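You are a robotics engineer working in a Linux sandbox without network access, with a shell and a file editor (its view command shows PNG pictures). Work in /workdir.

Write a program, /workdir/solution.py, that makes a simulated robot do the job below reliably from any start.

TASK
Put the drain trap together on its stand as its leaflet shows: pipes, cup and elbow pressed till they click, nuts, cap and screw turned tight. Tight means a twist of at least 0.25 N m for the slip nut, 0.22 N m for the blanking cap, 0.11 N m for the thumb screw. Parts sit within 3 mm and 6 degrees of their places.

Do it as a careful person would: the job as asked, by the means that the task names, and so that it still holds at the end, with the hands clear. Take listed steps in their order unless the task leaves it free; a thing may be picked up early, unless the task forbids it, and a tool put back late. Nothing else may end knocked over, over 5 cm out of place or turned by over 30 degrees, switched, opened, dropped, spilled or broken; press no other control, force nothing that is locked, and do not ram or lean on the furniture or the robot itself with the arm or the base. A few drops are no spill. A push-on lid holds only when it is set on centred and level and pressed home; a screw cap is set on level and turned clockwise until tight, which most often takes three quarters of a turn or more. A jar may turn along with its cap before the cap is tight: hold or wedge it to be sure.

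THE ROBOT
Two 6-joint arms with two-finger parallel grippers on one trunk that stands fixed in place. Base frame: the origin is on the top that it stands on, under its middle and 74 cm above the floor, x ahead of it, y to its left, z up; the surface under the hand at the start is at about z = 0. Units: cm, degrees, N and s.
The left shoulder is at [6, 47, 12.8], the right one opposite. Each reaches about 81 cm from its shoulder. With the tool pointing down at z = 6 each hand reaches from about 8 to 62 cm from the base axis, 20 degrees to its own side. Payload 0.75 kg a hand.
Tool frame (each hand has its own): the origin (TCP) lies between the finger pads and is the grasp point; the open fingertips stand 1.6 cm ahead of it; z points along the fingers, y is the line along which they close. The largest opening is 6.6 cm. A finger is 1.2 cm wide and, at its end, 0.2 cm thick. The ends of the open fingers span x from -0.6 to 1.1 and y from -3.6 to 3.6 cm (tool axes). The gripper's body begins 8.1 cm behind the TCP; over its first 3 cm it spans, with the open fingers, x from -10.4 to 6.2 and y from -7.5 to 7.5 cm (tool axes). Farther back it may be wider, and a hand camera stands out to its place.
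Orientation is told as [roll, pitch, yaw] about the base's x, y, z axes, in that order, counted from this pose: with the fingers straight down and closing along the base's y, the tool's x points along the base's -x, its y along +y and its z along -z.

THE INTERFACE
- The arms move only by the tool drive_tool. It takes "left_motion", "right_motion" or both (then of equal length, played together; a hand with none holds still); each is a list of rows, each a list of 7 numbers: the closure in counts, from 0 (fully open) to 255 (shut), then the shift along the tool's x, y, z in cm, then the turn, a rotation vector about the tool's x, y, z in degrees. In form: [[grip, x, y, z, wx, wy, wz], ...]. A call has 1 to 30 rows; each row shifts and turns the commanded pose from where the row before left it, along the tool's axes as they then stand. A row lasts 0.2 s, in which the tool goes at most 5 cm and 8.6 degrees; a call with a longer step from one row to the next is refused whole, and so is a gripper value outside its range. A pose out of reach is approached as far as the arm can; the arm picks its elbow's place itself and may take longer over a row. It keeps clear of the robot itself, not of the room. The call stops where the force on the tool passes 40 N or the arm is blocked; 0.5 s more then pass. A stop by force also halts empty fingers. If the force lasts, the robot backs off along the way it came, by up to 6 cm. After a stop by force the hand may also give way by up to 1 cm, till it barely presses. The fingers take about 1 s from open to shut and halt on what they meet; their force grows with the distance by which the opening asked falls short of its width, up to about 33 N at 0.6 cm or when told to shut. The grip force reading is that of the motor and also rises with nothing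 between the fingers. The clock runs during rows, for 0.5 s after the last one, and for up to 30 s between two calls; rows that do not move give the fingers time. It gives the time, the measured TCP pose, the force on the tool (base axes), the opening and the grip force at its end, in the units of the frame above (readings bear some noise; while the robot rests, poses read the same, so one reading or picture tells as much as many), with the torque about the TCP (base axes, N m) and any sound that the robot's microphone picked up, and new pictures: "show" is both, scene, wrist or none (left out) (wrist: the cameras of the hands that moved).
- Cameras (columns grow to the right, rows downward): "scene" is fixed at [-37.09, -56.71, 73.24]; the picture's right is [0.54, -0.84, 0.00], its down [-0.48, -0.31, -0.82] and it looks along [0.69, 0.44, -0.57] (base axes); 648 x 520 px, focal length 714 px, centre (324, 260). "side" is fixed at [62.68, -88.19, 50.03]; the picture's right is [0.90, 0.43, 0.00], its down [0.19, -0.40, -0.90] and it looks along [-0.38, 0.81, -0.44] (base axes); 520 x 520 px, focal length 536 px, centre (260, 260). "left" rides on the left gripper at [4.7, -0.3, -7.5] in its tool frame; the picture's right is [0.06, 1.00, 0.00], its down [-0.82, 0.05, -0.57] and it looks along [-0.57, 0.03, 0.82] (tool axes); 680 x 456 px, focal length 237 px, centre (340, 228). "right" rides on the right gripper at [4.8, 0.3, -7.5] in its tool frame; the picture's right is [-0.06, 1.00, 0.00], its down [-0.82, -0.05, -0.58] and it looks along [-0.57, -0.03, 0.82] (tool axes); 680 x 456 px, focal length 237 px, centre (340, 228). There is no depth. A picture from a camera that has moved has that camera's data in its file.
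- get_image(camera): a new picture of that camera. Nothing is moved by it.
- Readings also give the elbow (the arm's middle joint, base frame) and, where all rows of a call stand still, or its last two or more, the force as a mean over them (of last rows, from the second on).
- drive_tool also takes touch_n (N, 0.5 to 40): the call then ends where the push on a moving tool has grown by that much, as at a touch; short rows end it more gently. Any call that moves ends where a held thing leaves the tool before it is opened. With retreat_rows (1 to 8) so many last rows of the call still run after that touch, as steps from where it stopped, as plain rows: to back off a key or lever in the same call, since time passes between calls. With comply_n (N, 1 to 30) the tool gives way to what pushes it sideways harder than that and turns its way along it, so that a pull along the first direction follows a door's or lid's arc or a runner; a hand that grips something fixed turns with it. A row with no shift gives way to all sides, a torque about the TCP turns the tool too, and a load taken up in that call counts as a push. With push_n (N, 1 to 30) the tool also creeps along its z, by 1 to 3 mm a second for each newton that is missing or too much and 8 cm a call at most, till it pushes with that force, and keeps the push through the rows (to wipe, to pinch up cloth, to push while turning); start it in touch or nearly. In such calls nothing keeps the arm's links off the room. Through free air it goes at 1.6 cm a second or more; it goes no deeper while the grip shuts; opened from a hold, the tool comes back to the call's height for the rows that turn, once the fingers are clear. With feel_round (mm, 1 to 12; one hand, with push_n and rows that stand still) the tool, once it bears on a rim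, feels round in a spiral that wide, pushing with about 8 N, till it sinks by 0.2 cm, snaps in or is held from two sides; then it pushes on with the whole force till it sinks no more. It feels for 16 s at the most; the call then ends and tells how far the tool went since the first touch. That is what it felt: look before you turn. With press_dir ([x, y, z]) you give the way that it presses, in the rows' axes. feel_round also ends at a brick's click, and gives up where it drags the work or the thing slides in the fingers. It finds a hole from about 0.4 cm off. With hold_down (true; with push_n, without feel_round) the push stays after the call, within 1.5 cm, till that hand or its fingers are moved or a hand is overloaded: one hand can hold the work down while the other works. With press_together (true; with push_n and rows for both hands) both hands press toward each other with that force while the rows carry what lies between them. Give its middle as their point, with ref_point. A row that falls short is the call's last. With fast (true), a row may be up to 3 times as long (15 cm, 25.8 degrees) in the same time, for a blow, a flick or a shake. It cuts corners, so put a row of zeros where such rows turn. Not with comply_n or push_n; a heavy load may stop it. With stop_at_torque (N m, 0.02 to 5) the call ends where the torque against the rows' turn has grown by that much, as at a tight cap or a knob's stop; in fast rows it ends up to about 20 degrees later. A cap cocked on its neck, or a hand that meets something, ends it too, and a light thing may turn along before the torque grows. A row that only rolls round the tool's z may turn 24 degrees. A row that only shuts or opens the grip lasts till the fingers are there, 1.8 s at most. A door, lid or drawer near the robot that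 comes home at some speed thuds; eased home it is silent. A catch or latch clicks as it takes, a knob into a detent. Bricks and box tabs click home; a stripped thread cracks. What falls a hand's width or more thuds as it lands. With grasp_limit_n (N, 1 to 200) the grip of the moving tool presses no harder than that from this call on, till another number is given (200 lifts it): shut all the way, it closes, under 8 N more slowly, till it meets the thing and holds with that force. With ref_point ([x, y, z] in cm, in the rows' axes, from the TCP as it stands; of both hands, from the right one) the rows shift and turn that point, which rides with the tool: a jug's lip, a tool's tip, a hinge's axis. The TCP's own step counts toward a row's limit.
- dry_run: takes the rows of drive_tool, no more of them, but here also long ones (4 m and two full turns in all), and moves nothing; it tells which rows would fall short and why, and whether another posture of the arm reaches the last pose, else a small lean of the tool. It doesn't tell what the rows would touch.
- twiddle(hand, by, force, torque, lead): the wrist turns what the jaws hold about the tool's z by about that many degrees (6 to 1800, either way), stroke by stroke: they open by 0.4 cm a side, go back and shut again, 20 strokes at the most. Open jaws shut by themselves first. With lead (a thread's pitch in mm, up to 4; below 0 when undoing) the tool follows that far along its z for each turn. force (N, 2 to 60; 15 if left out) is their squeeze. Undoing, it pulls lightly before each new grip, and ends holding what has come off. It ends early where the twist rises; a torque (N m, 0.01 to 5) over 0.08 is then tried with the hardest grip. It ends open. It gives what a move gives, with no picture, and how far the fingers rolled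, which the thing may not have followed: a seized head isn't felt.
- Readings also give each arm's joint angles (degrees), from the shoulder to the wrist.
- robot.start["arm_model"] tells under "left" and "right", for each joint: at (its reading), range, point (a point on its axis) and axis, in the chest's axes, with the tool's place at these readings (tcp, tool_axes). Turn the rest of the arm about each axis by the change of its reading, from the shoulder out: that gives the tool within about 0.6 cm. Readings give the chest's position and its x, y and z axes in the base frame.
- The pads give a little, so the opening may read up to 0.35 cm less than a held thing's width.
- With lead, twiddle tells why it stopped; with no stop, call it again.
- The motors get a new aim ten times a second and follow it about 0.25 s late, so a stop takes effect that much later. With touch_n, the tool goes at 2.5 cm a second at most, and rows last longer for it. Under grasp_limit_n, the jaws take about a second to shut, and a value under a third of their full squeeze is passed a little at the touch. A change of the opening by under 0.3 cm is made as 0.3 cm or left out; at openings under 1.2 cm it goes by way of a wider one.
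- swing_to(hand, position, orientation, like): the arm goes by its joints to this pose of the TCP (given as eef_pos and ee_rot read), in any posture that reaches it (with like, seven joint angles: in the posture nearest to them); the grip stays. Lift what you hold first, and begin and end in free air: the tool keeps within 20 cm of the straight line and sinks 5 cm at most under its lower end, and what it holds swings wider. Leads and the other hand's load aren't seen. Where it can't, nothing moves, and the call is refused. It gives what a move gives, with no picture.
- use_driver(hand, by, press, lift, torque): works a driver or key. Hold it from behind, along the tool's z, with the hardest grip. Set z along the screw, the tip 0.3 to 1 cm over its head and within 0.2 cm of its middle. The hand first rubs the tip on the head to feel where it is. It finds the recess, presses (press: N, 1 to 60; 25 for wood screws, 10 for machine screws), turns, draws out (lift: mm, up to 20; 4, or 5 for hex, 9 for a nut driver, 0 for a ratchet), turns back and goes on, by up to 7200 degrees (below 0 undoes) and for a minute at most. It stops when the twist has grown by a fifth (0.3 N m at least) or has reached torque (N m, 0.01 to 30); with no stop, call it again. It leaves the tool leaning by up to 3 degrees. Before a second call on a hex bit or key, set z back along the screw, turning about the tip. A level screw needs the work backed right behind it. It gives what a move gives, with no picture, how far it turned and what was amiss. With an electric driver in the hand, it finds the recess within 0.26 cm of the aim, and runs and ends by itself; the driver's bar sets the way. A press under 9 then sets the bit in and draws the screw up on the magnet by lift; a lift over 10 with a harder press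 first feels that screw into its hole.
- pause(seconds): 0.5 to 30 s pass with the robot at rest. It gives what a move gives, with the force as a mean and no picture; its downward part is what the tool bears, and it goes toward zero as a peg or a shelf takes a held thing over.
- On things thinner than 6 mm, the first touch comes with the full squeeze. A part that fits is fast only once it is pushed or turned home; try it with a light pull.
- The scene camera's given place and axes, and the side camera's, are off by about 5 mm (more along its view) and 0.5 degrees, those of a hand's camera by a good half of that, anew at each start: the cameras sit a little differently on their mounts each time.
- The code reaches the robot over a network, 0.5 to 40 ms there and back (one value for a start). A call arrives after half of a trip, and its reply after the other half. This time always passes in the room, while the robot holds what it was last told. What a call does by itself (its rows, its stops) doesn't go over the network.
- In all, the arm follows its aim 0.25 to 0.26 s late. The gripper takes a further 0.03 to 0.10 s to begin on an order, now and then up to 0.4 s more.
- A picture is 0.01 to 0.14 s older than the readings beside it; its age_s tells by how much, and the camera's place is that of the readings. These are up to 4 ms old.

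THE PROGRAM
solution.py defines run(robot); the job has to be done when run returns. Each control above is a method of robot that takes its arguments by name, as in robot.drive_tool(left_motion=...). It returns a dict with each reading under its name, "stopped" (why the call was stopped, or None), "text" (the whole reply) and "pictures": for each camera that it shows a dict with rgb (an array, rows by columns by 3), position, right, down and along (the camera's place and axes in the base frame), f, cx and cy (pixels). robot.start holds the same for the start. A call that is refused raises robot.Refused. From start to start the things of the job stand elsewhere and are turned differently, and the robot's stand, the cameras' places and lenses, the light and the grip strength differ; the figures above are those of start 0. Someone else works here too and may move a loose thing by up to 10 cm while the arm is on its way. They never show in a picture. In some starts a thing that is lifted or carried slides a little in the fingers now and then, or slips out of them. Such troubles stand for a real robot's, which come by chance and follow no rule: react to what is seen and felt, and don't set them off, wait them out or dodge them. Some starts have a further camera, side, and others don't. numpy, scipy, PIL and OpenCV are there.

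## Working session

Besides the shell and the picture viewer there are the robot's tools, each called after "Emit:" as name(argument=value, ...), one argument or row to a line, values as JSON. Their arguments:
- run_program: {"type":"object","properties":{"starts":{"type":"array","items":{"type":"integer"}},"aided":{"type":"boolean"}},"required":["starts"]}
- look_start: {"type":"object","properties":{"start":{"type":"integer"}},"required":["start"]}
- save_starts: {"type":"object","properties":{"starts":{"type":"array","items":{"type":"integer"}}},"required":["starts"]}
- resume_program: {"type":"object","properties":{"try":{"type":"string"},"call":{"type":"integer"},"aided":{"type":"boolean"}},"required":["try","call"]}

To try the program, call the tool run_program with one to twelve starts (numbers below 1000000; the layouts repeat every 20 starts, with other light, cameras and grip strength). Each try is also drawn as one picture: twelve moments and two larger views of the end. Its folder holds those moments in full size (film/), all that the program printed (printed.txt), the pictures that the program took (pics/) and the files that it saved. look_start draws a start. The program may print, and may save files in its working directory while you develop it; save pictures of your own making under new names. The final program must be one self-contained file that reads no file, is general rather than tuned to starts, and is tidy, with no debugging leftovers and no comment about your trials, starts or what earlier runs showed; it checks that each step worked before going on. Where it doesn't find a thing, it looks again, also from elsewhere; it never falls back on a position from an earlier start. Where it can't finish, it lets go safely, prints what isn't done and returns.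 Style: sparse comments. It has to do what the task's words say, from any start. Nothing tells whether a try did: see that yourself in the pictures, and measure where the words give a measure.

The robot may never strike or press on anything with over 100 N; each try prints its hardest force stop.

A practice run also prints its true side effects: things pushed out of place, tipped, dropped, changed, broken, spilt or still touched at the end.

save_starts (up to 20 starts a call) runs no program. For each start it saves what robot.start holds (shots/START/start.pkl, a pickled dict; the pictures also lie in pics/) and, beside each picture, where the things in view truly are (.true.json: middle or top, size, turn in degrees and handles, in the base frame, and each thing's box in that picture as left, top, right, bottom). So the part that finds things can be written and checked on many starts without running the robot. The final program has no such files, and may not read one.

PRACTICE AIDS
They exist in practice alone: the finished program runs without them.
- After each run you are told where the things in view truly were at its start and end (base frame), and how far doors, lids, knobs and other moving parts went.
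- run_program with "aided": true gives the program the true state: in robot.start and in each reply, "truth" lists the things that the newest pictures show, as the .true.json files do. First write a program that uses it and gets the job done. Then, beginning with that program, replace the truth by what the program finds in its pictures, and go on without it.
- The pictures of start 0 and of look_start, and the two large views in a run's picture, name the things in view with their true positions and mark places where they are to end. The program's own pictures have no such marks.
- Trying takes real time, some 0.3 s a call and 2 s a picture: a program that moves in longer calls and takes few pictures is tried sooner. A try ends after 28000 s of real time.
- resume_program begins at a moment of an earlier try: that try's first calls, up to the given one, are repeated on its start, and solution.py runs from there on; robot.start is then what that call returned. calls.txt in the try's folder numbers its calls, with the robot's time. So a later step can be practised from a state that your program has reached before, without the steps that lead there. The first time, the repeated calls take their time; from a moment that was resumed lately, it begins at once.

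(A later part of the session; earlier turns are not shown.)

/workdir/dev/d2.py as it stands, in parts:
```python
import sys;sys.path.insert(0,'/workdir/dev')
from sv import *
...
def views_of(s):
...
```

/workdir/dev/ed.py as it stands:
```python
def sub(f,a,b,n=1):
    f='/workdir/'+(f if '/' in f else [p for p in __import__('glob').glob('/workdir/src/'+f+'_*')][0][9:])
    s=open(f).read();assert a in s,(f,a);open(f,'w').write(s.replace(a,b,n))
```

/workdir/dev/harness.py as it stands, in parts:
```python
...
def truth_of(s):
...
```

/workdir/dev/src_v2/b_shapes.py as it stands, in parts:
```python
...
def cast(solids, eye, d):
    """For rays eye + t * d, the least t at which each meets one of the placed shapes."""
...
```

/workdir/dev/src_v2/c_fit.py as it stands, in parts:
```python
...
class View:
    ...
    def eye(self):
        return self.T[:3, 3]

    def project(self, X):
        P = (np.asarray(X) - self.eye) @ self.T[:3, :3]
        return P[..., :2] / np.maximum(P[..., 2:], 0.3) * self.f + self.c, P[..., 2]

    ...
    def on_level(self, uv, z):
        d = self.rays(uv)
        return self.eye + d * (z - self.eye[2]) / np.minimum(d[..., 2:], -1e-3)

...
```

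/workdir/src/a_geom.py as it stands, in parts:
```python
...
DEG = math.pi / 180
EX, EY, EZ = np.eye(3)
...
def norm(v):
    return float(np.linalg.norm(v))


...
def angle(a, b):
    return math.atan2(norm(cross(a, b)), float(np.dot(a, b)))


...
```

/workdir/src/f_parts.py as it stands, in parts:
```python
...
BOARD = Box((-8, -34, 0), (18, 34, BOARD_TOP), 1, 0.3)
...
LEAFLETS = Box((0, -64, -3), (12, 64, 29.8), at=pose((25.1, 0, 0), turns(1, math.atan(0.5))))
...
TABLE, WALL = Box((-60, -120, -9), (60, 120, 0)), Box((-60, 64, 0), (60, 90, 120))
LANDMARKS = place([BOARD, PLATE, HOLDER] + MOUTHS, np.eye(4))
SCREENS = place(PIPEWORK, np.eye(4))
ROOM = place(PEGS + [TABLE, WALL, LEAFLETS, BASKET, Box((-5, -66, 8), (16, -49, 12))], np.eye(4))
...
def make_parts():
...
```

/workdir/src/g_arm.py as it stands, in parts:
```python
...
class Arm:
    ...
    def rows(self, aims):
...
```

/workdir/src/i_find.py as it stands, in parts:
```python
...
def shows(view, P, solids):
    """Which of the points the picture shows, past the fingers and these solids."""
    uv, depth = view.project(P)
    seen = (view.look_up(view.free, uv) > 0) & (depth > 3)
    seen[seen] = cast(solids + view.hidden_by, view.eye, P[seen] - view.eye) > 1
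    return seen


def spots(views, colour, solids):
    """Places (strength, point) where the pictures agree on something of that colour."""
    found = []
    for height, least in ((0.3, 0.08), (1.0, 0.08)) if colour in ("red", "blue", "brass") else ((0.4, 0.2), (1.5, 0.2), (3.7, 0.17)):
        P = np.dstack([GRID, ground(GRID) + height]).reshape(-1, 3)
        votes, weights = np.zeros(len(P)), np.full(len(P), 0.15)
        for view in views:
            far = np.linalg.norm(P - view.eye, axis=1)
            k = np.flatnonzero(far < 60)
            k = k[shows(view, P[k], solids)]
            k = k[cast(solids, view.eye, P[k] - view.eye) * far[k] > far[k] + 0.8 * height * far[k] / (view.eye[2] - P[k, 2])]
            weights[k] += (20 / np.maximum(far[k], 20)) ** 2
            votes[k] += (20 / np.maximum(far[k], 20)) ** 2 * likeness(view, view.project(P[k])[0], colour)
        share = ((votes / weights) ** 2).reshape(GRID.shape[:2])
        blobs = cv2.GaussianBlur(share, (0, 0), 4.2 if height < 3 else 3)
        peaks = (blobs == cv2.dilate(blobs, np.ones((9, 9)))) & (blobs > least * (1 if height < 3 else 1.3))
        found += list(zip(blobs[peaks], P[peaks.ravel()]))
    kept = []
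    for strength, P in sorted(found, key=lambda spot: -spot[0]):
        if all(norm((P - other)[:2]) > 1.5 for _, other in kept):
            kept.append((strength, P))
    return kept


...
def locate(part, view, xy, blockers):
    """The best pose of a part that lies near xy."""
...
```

```bash
cd /workdir; cat > /tmp/e.py <<'EOF'
import sys;sys.path.insert(0,'/workdir/dev')
from ed import *
sub('i','''def spots(views, colour, solids):
    """Places (strength, point) where the pictures agree on something of that colour."""''','''def best_views(views, point, solids):
    """The pictures that show a place whole, the nearest first."""
    P = point + np.array([(3 * math.cos(a), 3 * math.sin(a), 0.5) for a in range(6)] + [(0, 0, 0.5), (0, 0, 2.5)])
    ranked = [(norm(view.eye - point) * (1 + 2.5 * (1 - shows(view, P, solids).mean())), k) for k, view in enumerate(views) if shows(view, P[6:7], solids)[0]]
    return [views[k] for _, k in sorted(ranked)]


def spots(views, colour, solids, on_wood=True):
    """Places (strength, point) where the pictures agree on something of that colour."""''')
sub('i','''            k = k[cast(solids, view.eye, P[k] - view.eye) * far[k] > far[k] + 0.8 * height * far[k] / (view.eye[2] - P[k, 2])]
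''','''            if on_wood:
                k = k[(P[k, 0] > -12) & np.isinf(cast([s for s in solids if s[0] not in (BOARD, TABLE, LEAFLETS)], view.eye, P[k] - view.eye))]
                k = k[view.on_level(view.project(P[k])[0], 0)[:, 0] < 26]
''')
EOF
python3 /tmp/e.py
cat > dev/d3.py <<'EOF'
from d2 import *
from multiprocessing import Pool
parts=make_parts();types={p.name:p for p in parts if p.T is None}
short=lambda n:n.split()[1 if n[-4:]!='pipe' else 0][:4]
def one(s):
    V=views_of(s);tr=[t for t in truth_of(s)[0] if t['name'] in types];t0=time.time();out=''
    solids=LANDMARKS+SCREENS+ROOM+[x for p in parts if p.T is not None for x in p.solids()]
    S=[(c,a,P) for c in('white','brass') for a,P in spots(V[:12],c,solids)];rows=[]
    for c,a,P in S:
        t=min(tr,key=lambda t:norm((P-t['centre'])[:2]));d=norm((P-t['centre'])[:2])
        vs=best_views(V if CLOSE else V[:12],P,solids)
        if not vs: continue
        F={n:locate(p,vs[0],P[:2],SCREENS+LANDMARKS) for n,p in types.items() if (p.colour=='brass')==(c=='brass')}
        F={n:f for n,f in F.items() if f};o=sorted(F,key=lambda n:-F[n].merit)
        rows.append((s,t['name'] if d<2.5 else None,t['tilt'],d,{n:(f.merit,f.score,f.count,*f.info,angle(f.T[:3,2],EZ)/DEG,norm(f.T[:3,3]-t['centre'])) for n,f in F.items()},P))
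    return rows,time.time()-t0
CLOSE=sys.argv[1]=='c'
if __name__=='__main__':
    res=Pool(2).map(one,list(map(int,sys.argv[2:])));rows=sum((r for r,_ in res),[]);pickle.dump(rows,open('/tmp/rows%s.pkl'%sys.argv[1],'wb'))
    print('secs',[round(t) for _,t in res])
    for s,name,tilt,d,F,P in rows:
        o=sorted(F,key=lambda n:-F[n][0])
        if name is None:
            if F[o[0]][0]>.15: print(s,'false',P.round(0),short(o[0]),np.round(F[o[0]][:2],2))
        elif name not in F or o[0]!=name or abs(F[name][7]-tilt)>14 or (len(o)>1 and F[name][0]-F[o[1]][0]<.06):
            print(s,short(name),'tilt',tilt,'d%.1f'%d,np.round(F.get(name,0),2),'|',[(short(n),round(F[n][0],2)) for n in o[:3] if n!=name])
    for n in types:
        A=np.array([F[n] for s,name,tilt,d,F,P in rows if name==n and n in F]);print(short(n),len(A),'min',A.min(0)[[0,1,3,4,5,6]].round(2),'med',np.median(A,0)[[0,1,3,4,5,6]].round(2),'max',A.max(0)[[0,1,3,4,5,6]].round(2))
EOF
cd dev; time python3 d3.py s 0 1 2 3 4 5 6 7 8 9 10 11
```

```text
secs [26, 21, 24, 22, 20, 18, 26, 16, 28, 17, 29, 23]
0 elbo tilt 90 d0.8 [  0.02   0.56 112.4    0.5    0.     0.     0.    90.11   0.81] | [('nut', np.float64(0.22)), ('cup', np.float64(0.22)), ('long', np.float64(0.17))]
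0 flan tilt 0 d0.2 [  0.02   0.54 198.     0.5    0.     0.     0.     2.4    0.13] | [('nut', np.float64(0.45)), ('cup', np.float64(0.35)), ('elbo', np.float64(0.29))]
0 flan tilt 0 d1.6 [  0.02   0.54 197.5    0.5    0.     0.     0.     2.49   0.13] | [('nut', np.float64(0.45)), ('cup', np.float64(0.35)), ('elbo', np.float64(0.28))]
0 false [-10. -40.   4.] nut [0.2  0.67]
0 cap tilt 0 d0.2 [ 0.39  0.46 70.3   0.02  0.66  0.   -0.8  43.24  1.3 ] | [('dome', np.float64(0.49)), ('elbo', np.float64(0.25))]
0 cap tilt 0 d2.2 [ 0.39  0.45 70.3   0.01  0.68  0.   -0.8  40.97  1.19] | [('dome', np.float64(0.49)), ('flan', np.float64(0.26))]
0 false [24. 18.  4.] dome [0.43 0.6 ]
0 false [ 4. 12.  5.] dome [0.36 0.43]
0 false [ 24. -30.   4.] dome [0.35 0.52]
0 false [ 25. -34.   2.] shor [0.18 0.41]
0 false [24.  4.  4.] cup [0.7  0.86]
0 false [ 24. -34.   4.] long [0.24 0.48]
0 false [ 24. -42.   4.] elbo [0.24 0.47]
0 false [24.  9.  4.] cup [0.51 0.74]
0 false [ 25. -43.   2.] elbo [0.43 0.67]
0 false [27. 17.  4.] elbo [0.36 0.56]
0 false [25. 17.  2.] dome [0.43 0.6 ]
0 false [25. -6.  2.] elbo [0.73 0.88]
0 scre tilt 90 d0.6 [  0.16   0.17  86.9    0.     0.74   0.    -0.74 177.67   1.19] | []
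1 cup tilt 72 d0.1 [  0.5    0.6  197.6    0.08   0.99   0.25   0.3   76.93   0.37] | [('elbo', np.float64(0.47)), ('dome', np.float64(0.18))]
1 elbo tilt 75 d0.4 [  0.33   0.43 121.8    0.06   0.97   0.21  -0.18  74.69   0.74] | [('dome', np.float64(0.31)), ('shor', np.float64(0.23))]
1 false [13.  8.  5.] flan [0.55 0.58]
1 dome tilt 0 d0.1 [-0.08  0.46 79.5   0.5   0.    0.    0.    1.37  0.04] | [('flan', np.float64(0.2)), ('shor', np.float64(0.06)), ('nut', np.float64(-0.07))]
1 cap tilt 0 d0.3 [ 0.44  0.52 65.7   0.02  0.66  0.   -0.91 35.64  1.02] | [('dome', np.float64(0.25)), ('flan', np.float64(0.15))]
1 false [25. 26.  4.] dome [0.36 0.63]
1 false [ 24. -20.   4.] nut [0.44 0.65]
1 cap tilt 0 d1.6 [ 0.48  0.55 69.7   0.01  0.68  0.   -0.91 34.15  1.06] | [('dome', np.float64(0.24)), ('flan', np.float64(0.14))]
1 false [ 25. -39.   2.] long [0.22 0.43]
1 false [ 24. -42.   4.] long [0.23 0.4 ]
1 false [ 24. -33.   4.] elbo [0.38 0.59]
1 false [ 26. -19.   2.] dome [0.39 0.64]
2 flan tilt 0 d0.4 [  0.26   0.3  147.5    0.02   0.92   0.07   0.24  18.41   1.47] | [('nut', np.float64(0.38)), ('elbo', np.float64(0.34)), ('dome', np.float64(0.31))]
2 elbo tilt 90 d0.2 [  0.08   0.61 215.1    0.5    0.     0.     0.    90.46   0.7 ] | [('flan', np.float64(0.27)), ('shor', np.float64(0.23)), ('long', np.float64(0.21))]
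2 long tilt 102 d2.2 [  0.36   0.47 168.     0.09   0.96   0.31   0.03  90.28   0.57] | [('shor', np.float64(0.38)), ('elbo', np.float64(0.35))]
2 shor tilt 90 d0.1 [  0.55   0.58 132.     0.     0.99   0.    -0.1   89.16   0.1 ] | [('dome', np.float64(0.52)), ('elbo', np.float64(0.41))]
2 false [25. 27.  4.] cap [0.5  0.73]
2 cap tilt 16 d0.4 [ 0.38  0.49 65.    0.05  0.61  0.   -0.86 36.94  1.37] | [('dome', np.float64(0.46)), ('flan', np.float64(0.36))]
2 false [27. 30.  4.] elbo [0.2  0.45]
2 false [-5.  9.  6.] dome [0.48 0.62]
2 false [ 24. -20.   4.] nut [0.27 0.51]
2 false [ 24. -30.   4.] dome [0.38 0.6 ]
2 cap tilt 16 d2.2 [ 0.38  0.48 65.7   0.05  0.62  0.   -0.87 37.55  1.44] | [('flan', np.float64(0.45)), ('dome', np.float64(0.44))]
2 false [ 25. -16.   2.] elbo [0.47 0.68]
2 false [24. 10.  4.] cup [0.44 0.67]
2 false [ 25. -31.   2.] elbo [0.56 0.77]
2 false [26. 25.  2.] dome [0.37 0.65]
3 elbo tilt 90 d0.5 [  0.55   0.58 170.6    0.01   0.78   0.03  -0.41 106.61   1.41] | [('dome', np.float64(0.53)), ('shor', np.float64(0.33))]
3 shor tilt 90 d0.2 [  0.44   0.48 111.5    0.     0.87   0.    -0.13  96.7    0.57] | [('long', np.float64(0.41)), ('elbo', np.float64(0.38))]
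3 false [20.  6.  4.] flan [0.37 0.39]
3 cap tilt 0 d0.1 [ 0.16  0.72 85.2   0.5   0.    0.    0.    7.78  0.24] | [('shor', np.float64(0.15)), ('dome', 0.01)]
3 false [24. 28.  4.] cap [0.48 0.7 ]
3 false [26. 28.  3.] cap [0.43 0.74]
3 false [27. 31.  4.] cap [0.45 0.72]
3 nut tilt 0 d0.3 [  0.21   0.75 146.6    0.5    0.     0.     0.     1.05   0.03] | [('cup', np.float64(0.22)), ('elbo', np.float64(0.1))]
3 shor tilt 90 d1.9 [  0.43   0.46 114.     0.     0.87   0.    -0.12  77.84   0.69] | [('long', np.float64(0.42)), ('elbo', np.float64(0.39))]
3 nut tilt 0 d2.4 [  0.13   0.66 166.6    0.5    0.     0.     0.     0.82   0.18] | [('long', np.float64(0.07)), ('shor', np.float64(0.03))]
3 false [ 24. -32.   4.] elbo [0.45 0.65]
3 false [24. -9.  4.] cup [0.21 0.46]
3 false [ 24. -20.   4.] shor [0.34 0.55]
3 false [ 25. -34.   2.] cup [0.16 0.38]
3 false [ 24. -38.   4.] flan [0.25 0.44]
3 false [ 26. -16.   2.] elbo [0.42 0.67]
4 flan tilt 0 d0.2 [  0.02   0.54 189.9    0.5    0.     0.     0.     6.34   0.17] | [('elbo', np.float64(0.24)), ('shor', np.float64(0.22)), ('nut', np.float64(0.18))]
4 cup tilt 0 d2.1 [  0.32   0.36 190.1    0.03   0.78   0.1    0.04 123.22   1.81] | [('flan', np.float64(0.41)), ('dome', np.float64(0.37)), ('elbo', np.float64(0.35))]
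4 false [-3. 34.  5.] elbo [0.36 0.41]
4 cap tilt 0 d0.1 [ 0.05  0.61 74.7   0.5   0.    0.    0.   28.05  0.83] | [('dome', np.float64(0.46)), ('elbo', np.float64(0.38)), ('flan', np.float64(0.29))]
4 false [25. 28.  4.] cap [0.42 0.65]
4 false [27. 30.  4.] dome [0.4  0.62]
4 false [ 4. 11.  6.] dome [0.42 0.45]
4 false [24.  4.  4.] cup [0.6  0.84]
4 false [ 24. -35.   4.] long [0.19 0.39]
4 false [ 24. -30.   4.] nut [0.47 0.69]
5 false [24. 18.  4.] elbo [0.36 0.56]
5 false [ 4. 12.  6.] dome [0.28 0.33]
5 nut tilt 0 d0.4 [  0.28   0.83 118.6    0.5    0.     0.     0.     0.91   0.12] | [('cup', np.float64(0.25)), ('flan', 0.1)]
5 false [ 24. -37.   4.] dome [0.18 0.44]
5 false [ 27. -48.   4.] cap [0.43 0.77]
5 false [24. -7.  4.] dome [0.3  0.51]
5 false [25. 17.  2.] dome [0.45 0.62]
5 false [27. 17.  4.] elbo [0.43 0.65]
5 scre tilt 90 d0.8 [ 0.32  0.36 59.8   0.    0.88  0.   -0.67 71.87  0.21] | []
6 flan tilt 0 d0.1 [  0.14   0.66 195.6    0.5    0.     0.     0.     4.56   0.25] | [('elbo', np.float64(0.35)), ('nut', np.float64(0.28)), ('cup', np.float64(0.15))]
6 shor tilt 90 d0.2 [  0.55   0.58 116.5    0.     0.89   0.    -0.1   91.6    0.13] | [('long', np.float64(0.5)), ('dome', np.float64(0.4))]
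6 flan tilt 0 d1.6 [  0.14   0.66 195.6    0.5    0.     0.     0.     4.66   0.26] | [('elbo', np.float64(0.28)), ('nut', np.float64(0.27)), ('shor', np.float64(0.22))]
6 false [  5. -38.   4.] nut [0.33 0.43]
6 false [ 4. 11.  6.] dome [0.52 0.55]
6 false [24. 18.  4.] long [0.32 0.5 ]
6 cap tilt 22 d0.7 [ 0.43  0.46 89.2   0.    0.77  0.   -1.26 20.98  0.17] | [('dome', np.float64(0.37)), ('flan', np.float64(0.23))]
6 false [ 2. 39.  4.] nut [0.7  0.74]
6 false [ 27. -46.   4.] nut [0.31 0.59]
6 false [ 24. -19.   4.] dome [0.41 0.65]
6 false [ 24. -35.   4.] dome [0.2  0.45]
6 false [25. 24.  4.] cap [0.3  0.64]
6 false [24. -7.  4.] dome [0.25 0.44]
6 false [27. 26.  4.] dome [0.38 0.62]
6 false [27. 33.  4.] elbo [0.41 0.74]
6 false [25. 17.  2.] dome [0.41 0.61]
6 false [ 25. -16.   2.] elbo [0.48 0.69]
7 false [11.  5.  5.] elbo [0.35 0.48]
7 false [24. 28.  4.] cap [0.52 0.74]
7 cap tilt 0 d0.3 [ 0.43  0.47 75.2   0.    0.96  0.   -0.91 11.31  0.18] | [('dome', np.float64(0.39)), ('elbo', np.float64(0.29))]
7 false [26. 32.  2.] elbo [0.29 0.57]
7 false [ 4. 36.  4.] flan [0.48 0.58]
7 false [ 24. -20.   4.] nut [0.43 0.65]
7 false [ 24. -38.   4.] dome [0.18 0.44]
8 shor tilt 90 d0.3 [  0.37   0.48 119.5    0.08   0.94   0.25  -0.14  92.21   0.09] | [('elbo', np.float64(0.38)), ('nut', np.float64(0.37))]
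8 false [23.  5.  4.] long [0.26 0.39]
8 cap tilt 0 d0.2 [ 0.02  0.57 82.5   0.5   0.    0.    0.   17.09  0.5 ] | [('dome', np.float64(0.34)), ('flan', np.float64(0.28)), ('elbo', np.float64(0.21))]
8 false [25. 27.  4.] cap [0.38 0.64]
8 false [24. 18.  4.] dome [0.44 0.62]
8 false [27. 29.  4.] dome [0.38 0.6 ]
8 nut tilt 0 d0.4 [  0.29   0.84 124.5    0.5    0.     0.     0.     1.21   0.14] | [('cup', np.float64(0.27)), ('long', np.float64(0.15))]
8 false [ 24. -20.   4.] nut [0.39 0.66]
8 false [ 24. -30.   4.] dome [0.31 0.53]
8 false [ 24. -42.   4.] dome [0.2  0.47]
8 false [ 25. -18.   2.] dome [0.39 0.63]
8 false [ 25. -11.   2.] elbo [0.4 0.6]
8 false [27. 17.  4.] nut [0.5  0.72]
8 scre tilt 90 d1.5 0 | [('dome', np.float64(0.3)), ('elbo', np.float64(0.29)), ('cup', np.float64(0.18))]
8 false [25. 16.  2.] dome [0.33 0.57]
9 cup tilt 71 d0.3 [  0.58   0.61 204.4    0.     0.99   0.    -0.01  70.66   0.25] | [('elbo', np.float64(0.53)), ('dome', np.float64(0.31))]
9 elbo tilt 90 d0.2 [  0.39   0.43 178.3    0.02   0.98   0.06  -0.23  87.41   0.78] | [('nut', np.float64(0.46)), ('dome', np.float64(0.43))]
9 flan tilt 0 d0.1 [  0.37   0.41 162.7    0.02   0.96   0.07   0.35  14.72   0.57] | [('dome', np.float64(0.4)), ('nut', np.float64(0.4)), ('shor', np.float64(0.38))]
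9 shor tilt 90 d0.1 [ 0.27  0.31 54.5   0.    0.93  0.   -0.39 72.62  0.73] | [('long', np.float64(0.23)), ('elbo', np.float64(0.17))]
9 dome tilt 0 d0.2 [  0.38   0.4  109.5    0.     0.69   0.    -0.32  89.91   1.2 ] | [('nut', np.float64(0.33)), ('flan', np.float64(0.27))]
9 flan tilt 0 d1.9 [  0.41   0.45 163.2    0.02   0.98   0.06   0.35  10.9    0.31] | [('elbo', np.float64(0.38)), ('long', np.float64(0.38))]
9 cap tilt 17 d0.4 [ 0.39  0.43 67.5   0.    0.74  0.   -1.1  33.02  1.04] | [('dome', np.float64(0.36)), ('flan', np.float64(0.33))]
9 false [25. 28.  4.] cap [0.47 0.7 ]
9 false [25. 34.  4.] cap [0.18 0.4 ]
9 false [27. 35.  4.] long [0.31 0.55]
9 false [ 24. -20.   4.] nut [0.4  0.62]
9 false [ 24. -35.   4.] long [0.21 0.43]
9 false [ 25. -12.   2.] dome [0.37 0.55]
9 scre tilt 90 d0.3 [ 0.07  0.23 77.9   0.13  0.48  0.   -0.19 74.22  1.65] | []
10 cup tilt 71 d0.2 [  0.59   0.61 201.9    0.     1.     0.    -0.07  71.04   0.24] | [('elbo', np.float64(0.54)), ('dome', np.float64(0.36))]
10 flan tilt 0 d0.2 [  0.06   0.58 190.1    0.5    0.     0.     0.     6.56   0.21] | [('shor', np.float64(0.37)), ('elbo', np.float64(0.24)), ('cup', np.float64(0.21))]
10 dome tilt 0 d0.1 [ 0.49  0.56 87.1   0.03  0.58  0.08 -0.42 84.82  0.86] | [('flan', np.float64(0.5)), ('cap', np.float64(0.34))]
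10 false [ 1. 40.  4.] flan [0.32 0.34]
10 false [24. 26.  4.] elbo [0.19 0.47]
10 false [25. 34.  4.] dome [0.18 0.39]
10 false [ 24. -52.   4.] dome [0.37 0.55]
10 false [ 18. -43.   4.] dome [0.29 0.41]
10 false [27. 26.  4.] dome [0.29 0.57]
10 false [ 24. -35.   4.] dome [0.31 0.56]
10 false [ 26. -51.   1.] dome [0.37 0.68]
10 false [24. 19.  4.] dome [0.4  0.62]
10 false [ 24. -16.   4.] dome [0.27 0.56]
10 false [24. -8.  4.] elbo [0.47 0.68]
10 false [27. 17.  4.] nut [0.51 0.73]
10 false [ 25. -18.   2.] nut [0.37 0.64]
10 false [ 4. 12.  6.] dome [0.5  0.53]
10 false [ 25. -10.   2.] elbo [0.45 0.64]
10 false [24.  1.  4.] dome [0.62 0.85]
10 false [27. 44.  4.] cap [0.34 0.67]
10 false [26. -4.  3.] elbo [0.44 0.68]
10 false [25. 17.  2.] dome [0.44 0.63]
11 dome tilt 0 d0.9 [ 0.4   0.6  87.1   0.15  0.75  0.5   0.34 84.6   3.07] | [('elbo', np.float64(0.39)), ('cup', np.float64(0.34))]
11 shor tilt 90 d0.2 [  0.33   0.35 188.     0.     0.97   0.    -0.12  79.92   0.46] | [('long', np.float64(0.35)), ('nut', np.float64(0.31))]
11 false [ -9. -40.   4.] dome [0.19 0.43]
11 false [24. 26.  4.] cap [0.32 0.67]
11 false [ 7. 39.  4.] nut [0.73 0.8 ]
11 cap tilt 0 d0.2 [  0.43   0.61 130.5    0.15   0.64   0.38  -1.21  91.81   2.02] | [('dome', np.float64(0.48)), ('flan', np.float64(0.21))]
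11 false [26. 25.  3.] dome [0.35 0.63]
11 false [-9. 46.  4.] cap [0.22 0.39]
11 false [ 24. -20.   4.] nut [0.46 0.68]
11 false [24. 17.  4.] nut [0.54 0.73]
11 false [ 24. -35.   4.] long [0.2  0.45]
11 false [ 24. -42.   4.] elbo [0.32 0.57]
11 false [ 24. -25.   4.] dome [0.3  0.57]
11 false [ 25. -37.   2.] elbo [0.26 0.53]
11 false [ 26. -19.   2.] dome [0.41 0.66]
11 scre tilt 90 d0.5 [  0.27   0.34  73.6    0.04   0.64   0.    -1.18 110.58   0.89] | []
long 18 min [ 0.36  0.47  0.    0.74  0.   -0.06] med [0.59 0.68 0.04 0.95 0.12 0.22] max [0.73 0.82 0.13 1.   0.43 0.37]
shor 14 min [ 0.27  0.31  0.    0.83  0.   -0.39] med [ 0.5   0.56  0.    0.93  0.   -0.14] max [0.56 0.64 0.1  0.99 0.32 0.04]
cap 16 min [ 0.02  0.43  0.    0.    0.   -1.27] med [ 0.4   0.48  0.02  0.67  0.   -0.89] max [0.52 0.72 0.5  0.96 0.38 0.  ]
nut 35 min [ 0.13  0.66  0.    0.    0.   -0.36] med [0.65 0.75 0.05 0.86 0.07 0.23] max [0.79 0.93 0.5  1.   0.72 0.5 ]
cup 16 min [ 0.32  0.36  0.    0.78  0.   -0.52] med [ 0.56  0.61  0.03  0.97  0.   -0.19] max [0.73 0.77 0.15 1.   0.5  0.3 ]
elbo 13 min [ 0.02  0.43  0.01  0.    0.   -0.41] med [ 0.39  0.56  0.07  0.99  0.17 -0.23] max [0.62 0.68 0.5  1.   0.53 0.  ]
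flan 17 min [ 0.02  0.3   0.    0.    0.   -0.34] med [0.41 0.58 0.02 0.94 0.   0.  ] max [0.67 0.72 0.5  0.99 0.07 0.35]
scre 12 min [-0.21  0.17  0.    0.    0.   -1.18] med [ 0.29  0.39  0.    0.74  0.   -0.66] max [0.5  0.55 0.5  0.96 0.   0.  ]
dome 13 min [-0.08  0.4   0.    0.    0.   -0.8 ] med [ 0.48  0.57  0.01  0.58  0.01 -0.32] max [0.58 0.65 0.5  0.94 0.5  0.34]
real	2m21.888s
user	4m30.158s
sys	0m0.302s
```

```bash
cd /workdir; ls; wc -l src/*.py; cat src/a_geom.py src/b_shapes.py
```

```text
dev
pics
runs
shots
show_true.py
solution.py
src
start0
v
  105 src/a_geom.py
  176 src/b_shapes.py
  183 src/c_fit.py
   57 src/d_hand.py
   53 src/e_kin.py
  122 src/f_parts.py
  227 src/g_arm.py
  167 src/h_cell.py
  135 src/i_find.py
  116 src/j_plan.py
  105 src/k_handle.py
  109 src/l_fit.py
 1555 total
"""Assembles the drain trap on its stand in the order of its leaflet. Units: cm, radians, N."""
import math
import os
import re

for _name in ("OMP_NUM_THREADS", "OPENBLAS_NUM_THREADS"):
    os.environ.setdefault(_name, "1")

import cv2
import numpy as np
from scipy.spatial import ConvexHull

cv2.setNumThreads(1)
DEG = math.pi / 180
EX, EY, EZ = np.eye(3)
HANDS = ("left", "right")


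class Trouble(Exception):
    """A step did not work; the caller may try again."""


# ---------------------------------------------------------------- geometry

def norm(v):
    return float(np.linalg.norm(v))


def unit(v):
    return np.asarray(v, float) / max(norm(v), 1e-12)


def cross(a, b):
    return np.array([a[1] * b[2] - a[2] * b[1], a[2] * b[0] - a[0] * b[2], a[0] * b[1] - a[1] * b[0]])


def angle(a, b):
    return math.atan2(norm(cross(a, b)), float(np.dot(a, b)))


def wrap(a):
    return (a + math.pi) % (2 * math.pi) - math.pi


def rot(v):
    return cv2.Rodrigues(np.asarray(v, float))[0]


def rotvec(R):
    v = np.array([R[2, 1] - R[1, 2], R[0, 2] - R[2, 0], R[1, 0] - R[0, 1]]) / 2
    c = (np.trace(R) - 1) / 2
    if c < -0.9:
        return cv2.Rodrigues(np.ascontiguousarray(R))[0].ravel()
    return unit(v) * math.atan2(norm(v), c)


def align(a, b):
    """The least rotation that takes direction a to direction b."""
    axis = cross(a, b)
    if norm(axis) < 1e-9:
        axis = cross(a, EX if abs(a[0]) < 0.8 else EY)
    return rot(unit(axis) * angle(a, b))


def pose(p=(0, 0, 0), R=None):
    T = np.eye(4)
    T[:3, 3] = p
    if R is not None:
        T[:3, :3] = R
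    return T


def inv(T):
    return pose(-T[:3, :3].T @ T[:3, 3], T[:3, :3].T)


def apply(T, X):
    return np.asarray(X, float) @ T[:3, :3].T + T[:3, 3]


def shifted(T, v):
    return pose(T[:3, 3] + v, T[:3, :3])


def twist(d, centre):
    """The motion that turns by d[3:] about centre and shifts by d[:3]."""
    R = rot(d[3:])
    return pose(centre + d[:3] - R @ centre, R)


def untwist(T, centre):
    return np.r_[apply(T, centre) - centre, rotvec(T[:3, :3])]


def apart(A, B):
    return norm(A[:3, 3] - B[:3, 3]), norm(rotvec(A[:3, :3].T @ B[:3, :3]))


def spread(shift, turn, R=None):
    """A pose covariance from deviations (cm and degrees) along the axes R."""
    C = np.diag(np.r_[np.ones(3) * shift, np.ones(3) * turn * DEG] ** 2)
    if R is not None:
        B = np.kron(np.eye(2), R)
        C = B @ C @ B.T
    return C


# ---------------------------------------------------------------- shapes

class Lathe:
    """A turned solid about z. Its outline lists (radius, height[, edge weight]), outside going up."""

    def __init__(self, outline, at=None):
        self.at = np.eye(4) if at is None else at
        self.weight = np.array([p[2] if len(p) > 2 else 1.0 for p in outline])
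        self.a = np.array([p[:2] for p in outline], float)
        self.b = np.roll(self.a, -1, 0)
        d = self.b - self.a
        self.normal = np.c_[d[:, 1], -d[:, 0]] / np.linalg.norm(d, axis=1)[:, None]
        self.out = self.normal + np.roll(self.normal, 1, 0)
        self.real = np.maximum(self.a[:, 0], self.b[:, 0]) > 0
        a, d = self.a[self.real], d[self.real]
        dz = np.where(np.abs(d[:, 1]) < 1e-3, 1e-3, d[:, 1])
        self.slope = d[:, 0] / dz
        self.base = a[:, 0] - self.slope * a[:, 1]
        self.low, self.high = np.minimum(a[:, 1], a[:, 1] + dz), np.maximum(a[:, 1], a[:, 1] + dz)
        self.centre = np.array([0, 0, (self.a[:, 1].min() + self.a[:, 1].max()) / 2])
        self.radius = np.hypot(self.a[:, 0], self.a[:, 1] - self.centre[2]).max() + 0.01

    def hit(self, o, d):
        k, r = self.slope, self.base + self.slope * o[2]
        dz = d[:, 2:]
        A = (d[:, :1] ** 2 + d[:, 1:2] ** 2) - (k * dz) ** 2 + 1e-12
        B = (d[:, :1] * o[0] + d[:, 1:2] * o[1]) - k * r * dz
        D = B * B - A * (o[0] ** 2 + o[1] ** 2 - r * r)
        root = np.sqrt(np.maximum(D, 0))
        best = np.full(len(d), np.inf)
        for t in ((-B - root) / A, (root - B) / A):
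            z = o[2] + t * dz
            best = np.minimum(best, np.where((D > 0) & (t > 0) & (z >= self.low) & (z <= self.high), t, np.inf).min(1))
        return best

    def distance(self, P):
        a, d = self.a[self.real], (self.b - self.a)[self.real]
        r, z = np.hypot(P[:, :1], P[:, 1:2]) - a[:, 0], P[:, 2:] - a[:, 1]
        s = np.clip((r * d[:, 0] + z * d[:, 1]) / (d * d).sum(1), 0, 1)
        inside = (((z < 0) != (z < d[:, 1])) & (r < z * self.slope)).sum(1) % 2
        return np.sqrt(((r - s * d[:, 0]) ** 2 + (z - s * d[:, 1]) ** 2).min(1)) * (1 - 2 * inside)

    def skin(self, step):
        points = []
        for a, b, n in zip(self.a, self.b, self.normal):
            count = int(norm(b - a) / step) + 1 if n[0] > 0.5 else 1
            for r, z in a + np.arange(count)[:, None] / count * (b - a):
                th = np.linspace(0, 2 * math.pi, max(int(2 * math.pi * r / step), 1), endpoint=False)
                points.append(np.c_[r * np.cos(th), r * np.sin(th), z + 0 * th])
        return apply(self.at, np.concatenate(points))

    def edges(self, eye, step):
        """Points, tangents, outward nudges and weights of the rims and of the outline seen from eye."""
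        parts = []
        for (r, z), out, w in zip(self.a, self.out, self.weight):
            if r > 0 and w > 0:
                n = int(min(max(2 * math.pi * r / step, 10), 72))
                th = np.arange(n) * (2 * math.pi / n)
                c, s, one = np.cos(th), np.sin(th), np.ones(n)
                parts.append(np.stack([r * c, r * s, z * one, -s, c, 0 * one, out[0] * c, out[0] * s, out[1] * one, w * one], 1))
        rho, facing = max(math.hypot(eye[0], eye[1]), 1e-6), math.atan2(eye[1], eye[0])
        for a, b, n in zip(self.a, self.b, self.normal):
            length = math.hypot(*(b - a))
            if n[0] < 0.2 or length < 0.5 * step or a[0] + b[0] == 0:
                continue
            c = (a[0] - n[1] * (eye[2] - a[1]) / n[0]) / rho
            if abs(c) < 1:
                m = int(min(max(length / step, 1), 30))
                rz = a + ((np.arange(m) + 0.5) / m)[:, None] * (b - a)
                t = (b - a) / length
                for th in (facing - math.acos(c), facing + math.acos(c)):
                    c1, s1 = math.cos(th), math.sin(th)
                    rest = np.tile([t[0] * c1, t[0] * s1, t[1], n[0] * c1, n[0] * s1, n[1], 1.0], (m, 1))
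                    parts.append(np.column_stack([rz[:, 0] * c1, rz[:, 0] * s1, rz[:, 1], rest]))
        return np.concatenate(parts) if parts else np.zeros((0, 10))


class Box:
    """A block between two corners; top, foot and sides weight its edges."""

    def __init__(self, low, high, top=1.0, foot=0.5, sides=0.0, at=None):
        self.at = np.eye(4) if at is None else at
        self.low, self.high = np.array(low, float), np.array(high, float)
        self.weights = top, foot, sides
        self.centre = (self.low + self.high) / 2
        self.radius = norm(self.high - self.low) / 2 + 0.01

    def hit(self, o, d):
        d = np.where(np.abs(d) < 1e-9, 1e-9, d)
        a, b = (self.low - o) / d, (self.high - o) / d
        near, far = np.minimum(a, b).max(1), np.maximum(a, b).min(1)
        return np.where((near < far) & (near > 0), near, np.inf)

    def distance(self, P):
        d = np.maximum(self.low - P, P - self.high)
        return np.linalg.norm(np.maximum(d, 0), axis=1) + np.minimum(d.max(1), 0)

    def edges(self, eye, step):
        half, parts = (self.high - self.low) / 2, []
        for i, j, k in ((0, 1, 2), (1, 0, 2), (2, 0, 1)):
            n = int(min(max(half[i] / step, 2), 60))
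            for sj in (-1, 1):
                for sk in (-1, 1):
                    w = self.weights[2 if i == 2 else 0 if sk > 0 else 1]
                    if w > 0:
                        e = np.zeros((n, 10))
                        e[:, i] = half[i] * ((np.arange(n) + 0.5) * 2 / n - 1)
                        e[:, j], e[:, k] = sj * half[j], sk * half[k]
                        e[:, :3] += self.centre
                        e[:, 3 + i], e[:, 6 + j], e[:, 6 + k], e[:, 9] = 1, sj, sk, w
                        parts.append(e)
        return np.concatenate(parts) if parts else np.zeros((0, 10))


class Hull:
    """The convex solid round some points."""

    def __init__(self, points):
        self.at, self.centre = np.eye(4), np.mean(points, 0)
        self.radius = np.linalg.norm(points - self.centre, axis=1).max() + 0.01
        self.planes = np.unique(ConvexHull(points).equations.round(3), axis=0)

    def hit(self, o, d):
        closing = d @ self.planes[:, :3].T
        t = -(self.planes[:, :3] @ o + self.planes[:, 3]) / np.where(np.abs(closing) < 1e-9, 1e-9, closing)
        near, far = np.where(closing < 0, t, -np.inf).max(1), np.where(closing >= 0, t, np.inf).min(1)
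        return np.where((near < far) & (near > 0), near, np.inf)

    def distance(self, P):
        return (P @ self.planes[:, :3].T + self.planes[:, 3]).max(1)


def rod(a, b, r, w=0.0):
    a, b = np.array(a, float), np.array(b, float)
    n = norm(b - a)
    return Lathe([(0, 0), (r, 0, w), (r, n, w), (0, n)], pose(a, align(EZ, b - a)))


def place(shapes, T):
    return [(s, T @ s.at) for s in shapes]


def cast(solids, eye, d):
    """For rays eye + t * d, the least t at which each meets one of the placed shapes."""
    t = np.full(len(d), np.inf)
    dd = np.einsum("ij,ij->i", d, d)
    for shape, T in solids:
        c = T[:3, :3] @ shape.centre + T[:3, 3] - eye
        near = np.flatnonzero(c @ c - (d @ c) ** 2 / dd < shape.radius ** 2)
        if len(near):
            t[near] = np.minimum(t[near], shape.hit((eye - T[:3, 3]) @ T[:3, :3], d[near] @ T[:3, :3]))
    return t


def clearance(solids, P, radii=0.0, far=2.0):
    """For sets of balls P (sets, balls, 3), each set's least distance to the placed shapes, up to far."""
    flat = P.reshape(-1, 3)
    r = np.broadcast_to(radii, P.shape[:-1]).ravel()
    best, square, reach = np.full(len(flat), far), np.einsum("ij,ij->i", flat, flat), r + far
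    for shape, T in solids:
        c = T[:3, :3] @ shape.centre + T[:3, 3]
        near = np.flatnonzero(square - 2 * flat @ c + c @ c < (shape.radius + reach) ** 2)
        if len(near):
            best[near] = np.minimum(best[near], shape.distance((flat[near] - T[:3, 3]) @ T[:3, :3]) - r[near])
    return best.reshape(P.shape[:-1]).min(-1)


def spread_over(T, X):
    """Points X (m, 3) under each of the poses T (n, 4, 4)."""
    return X @ np.swapaxes(T[:, :3, :3], 1, 2) + T[:, None, :3, 3]


def place_all(solids, T):
    return [(shape, T @ at) for shape, at in solids]
```

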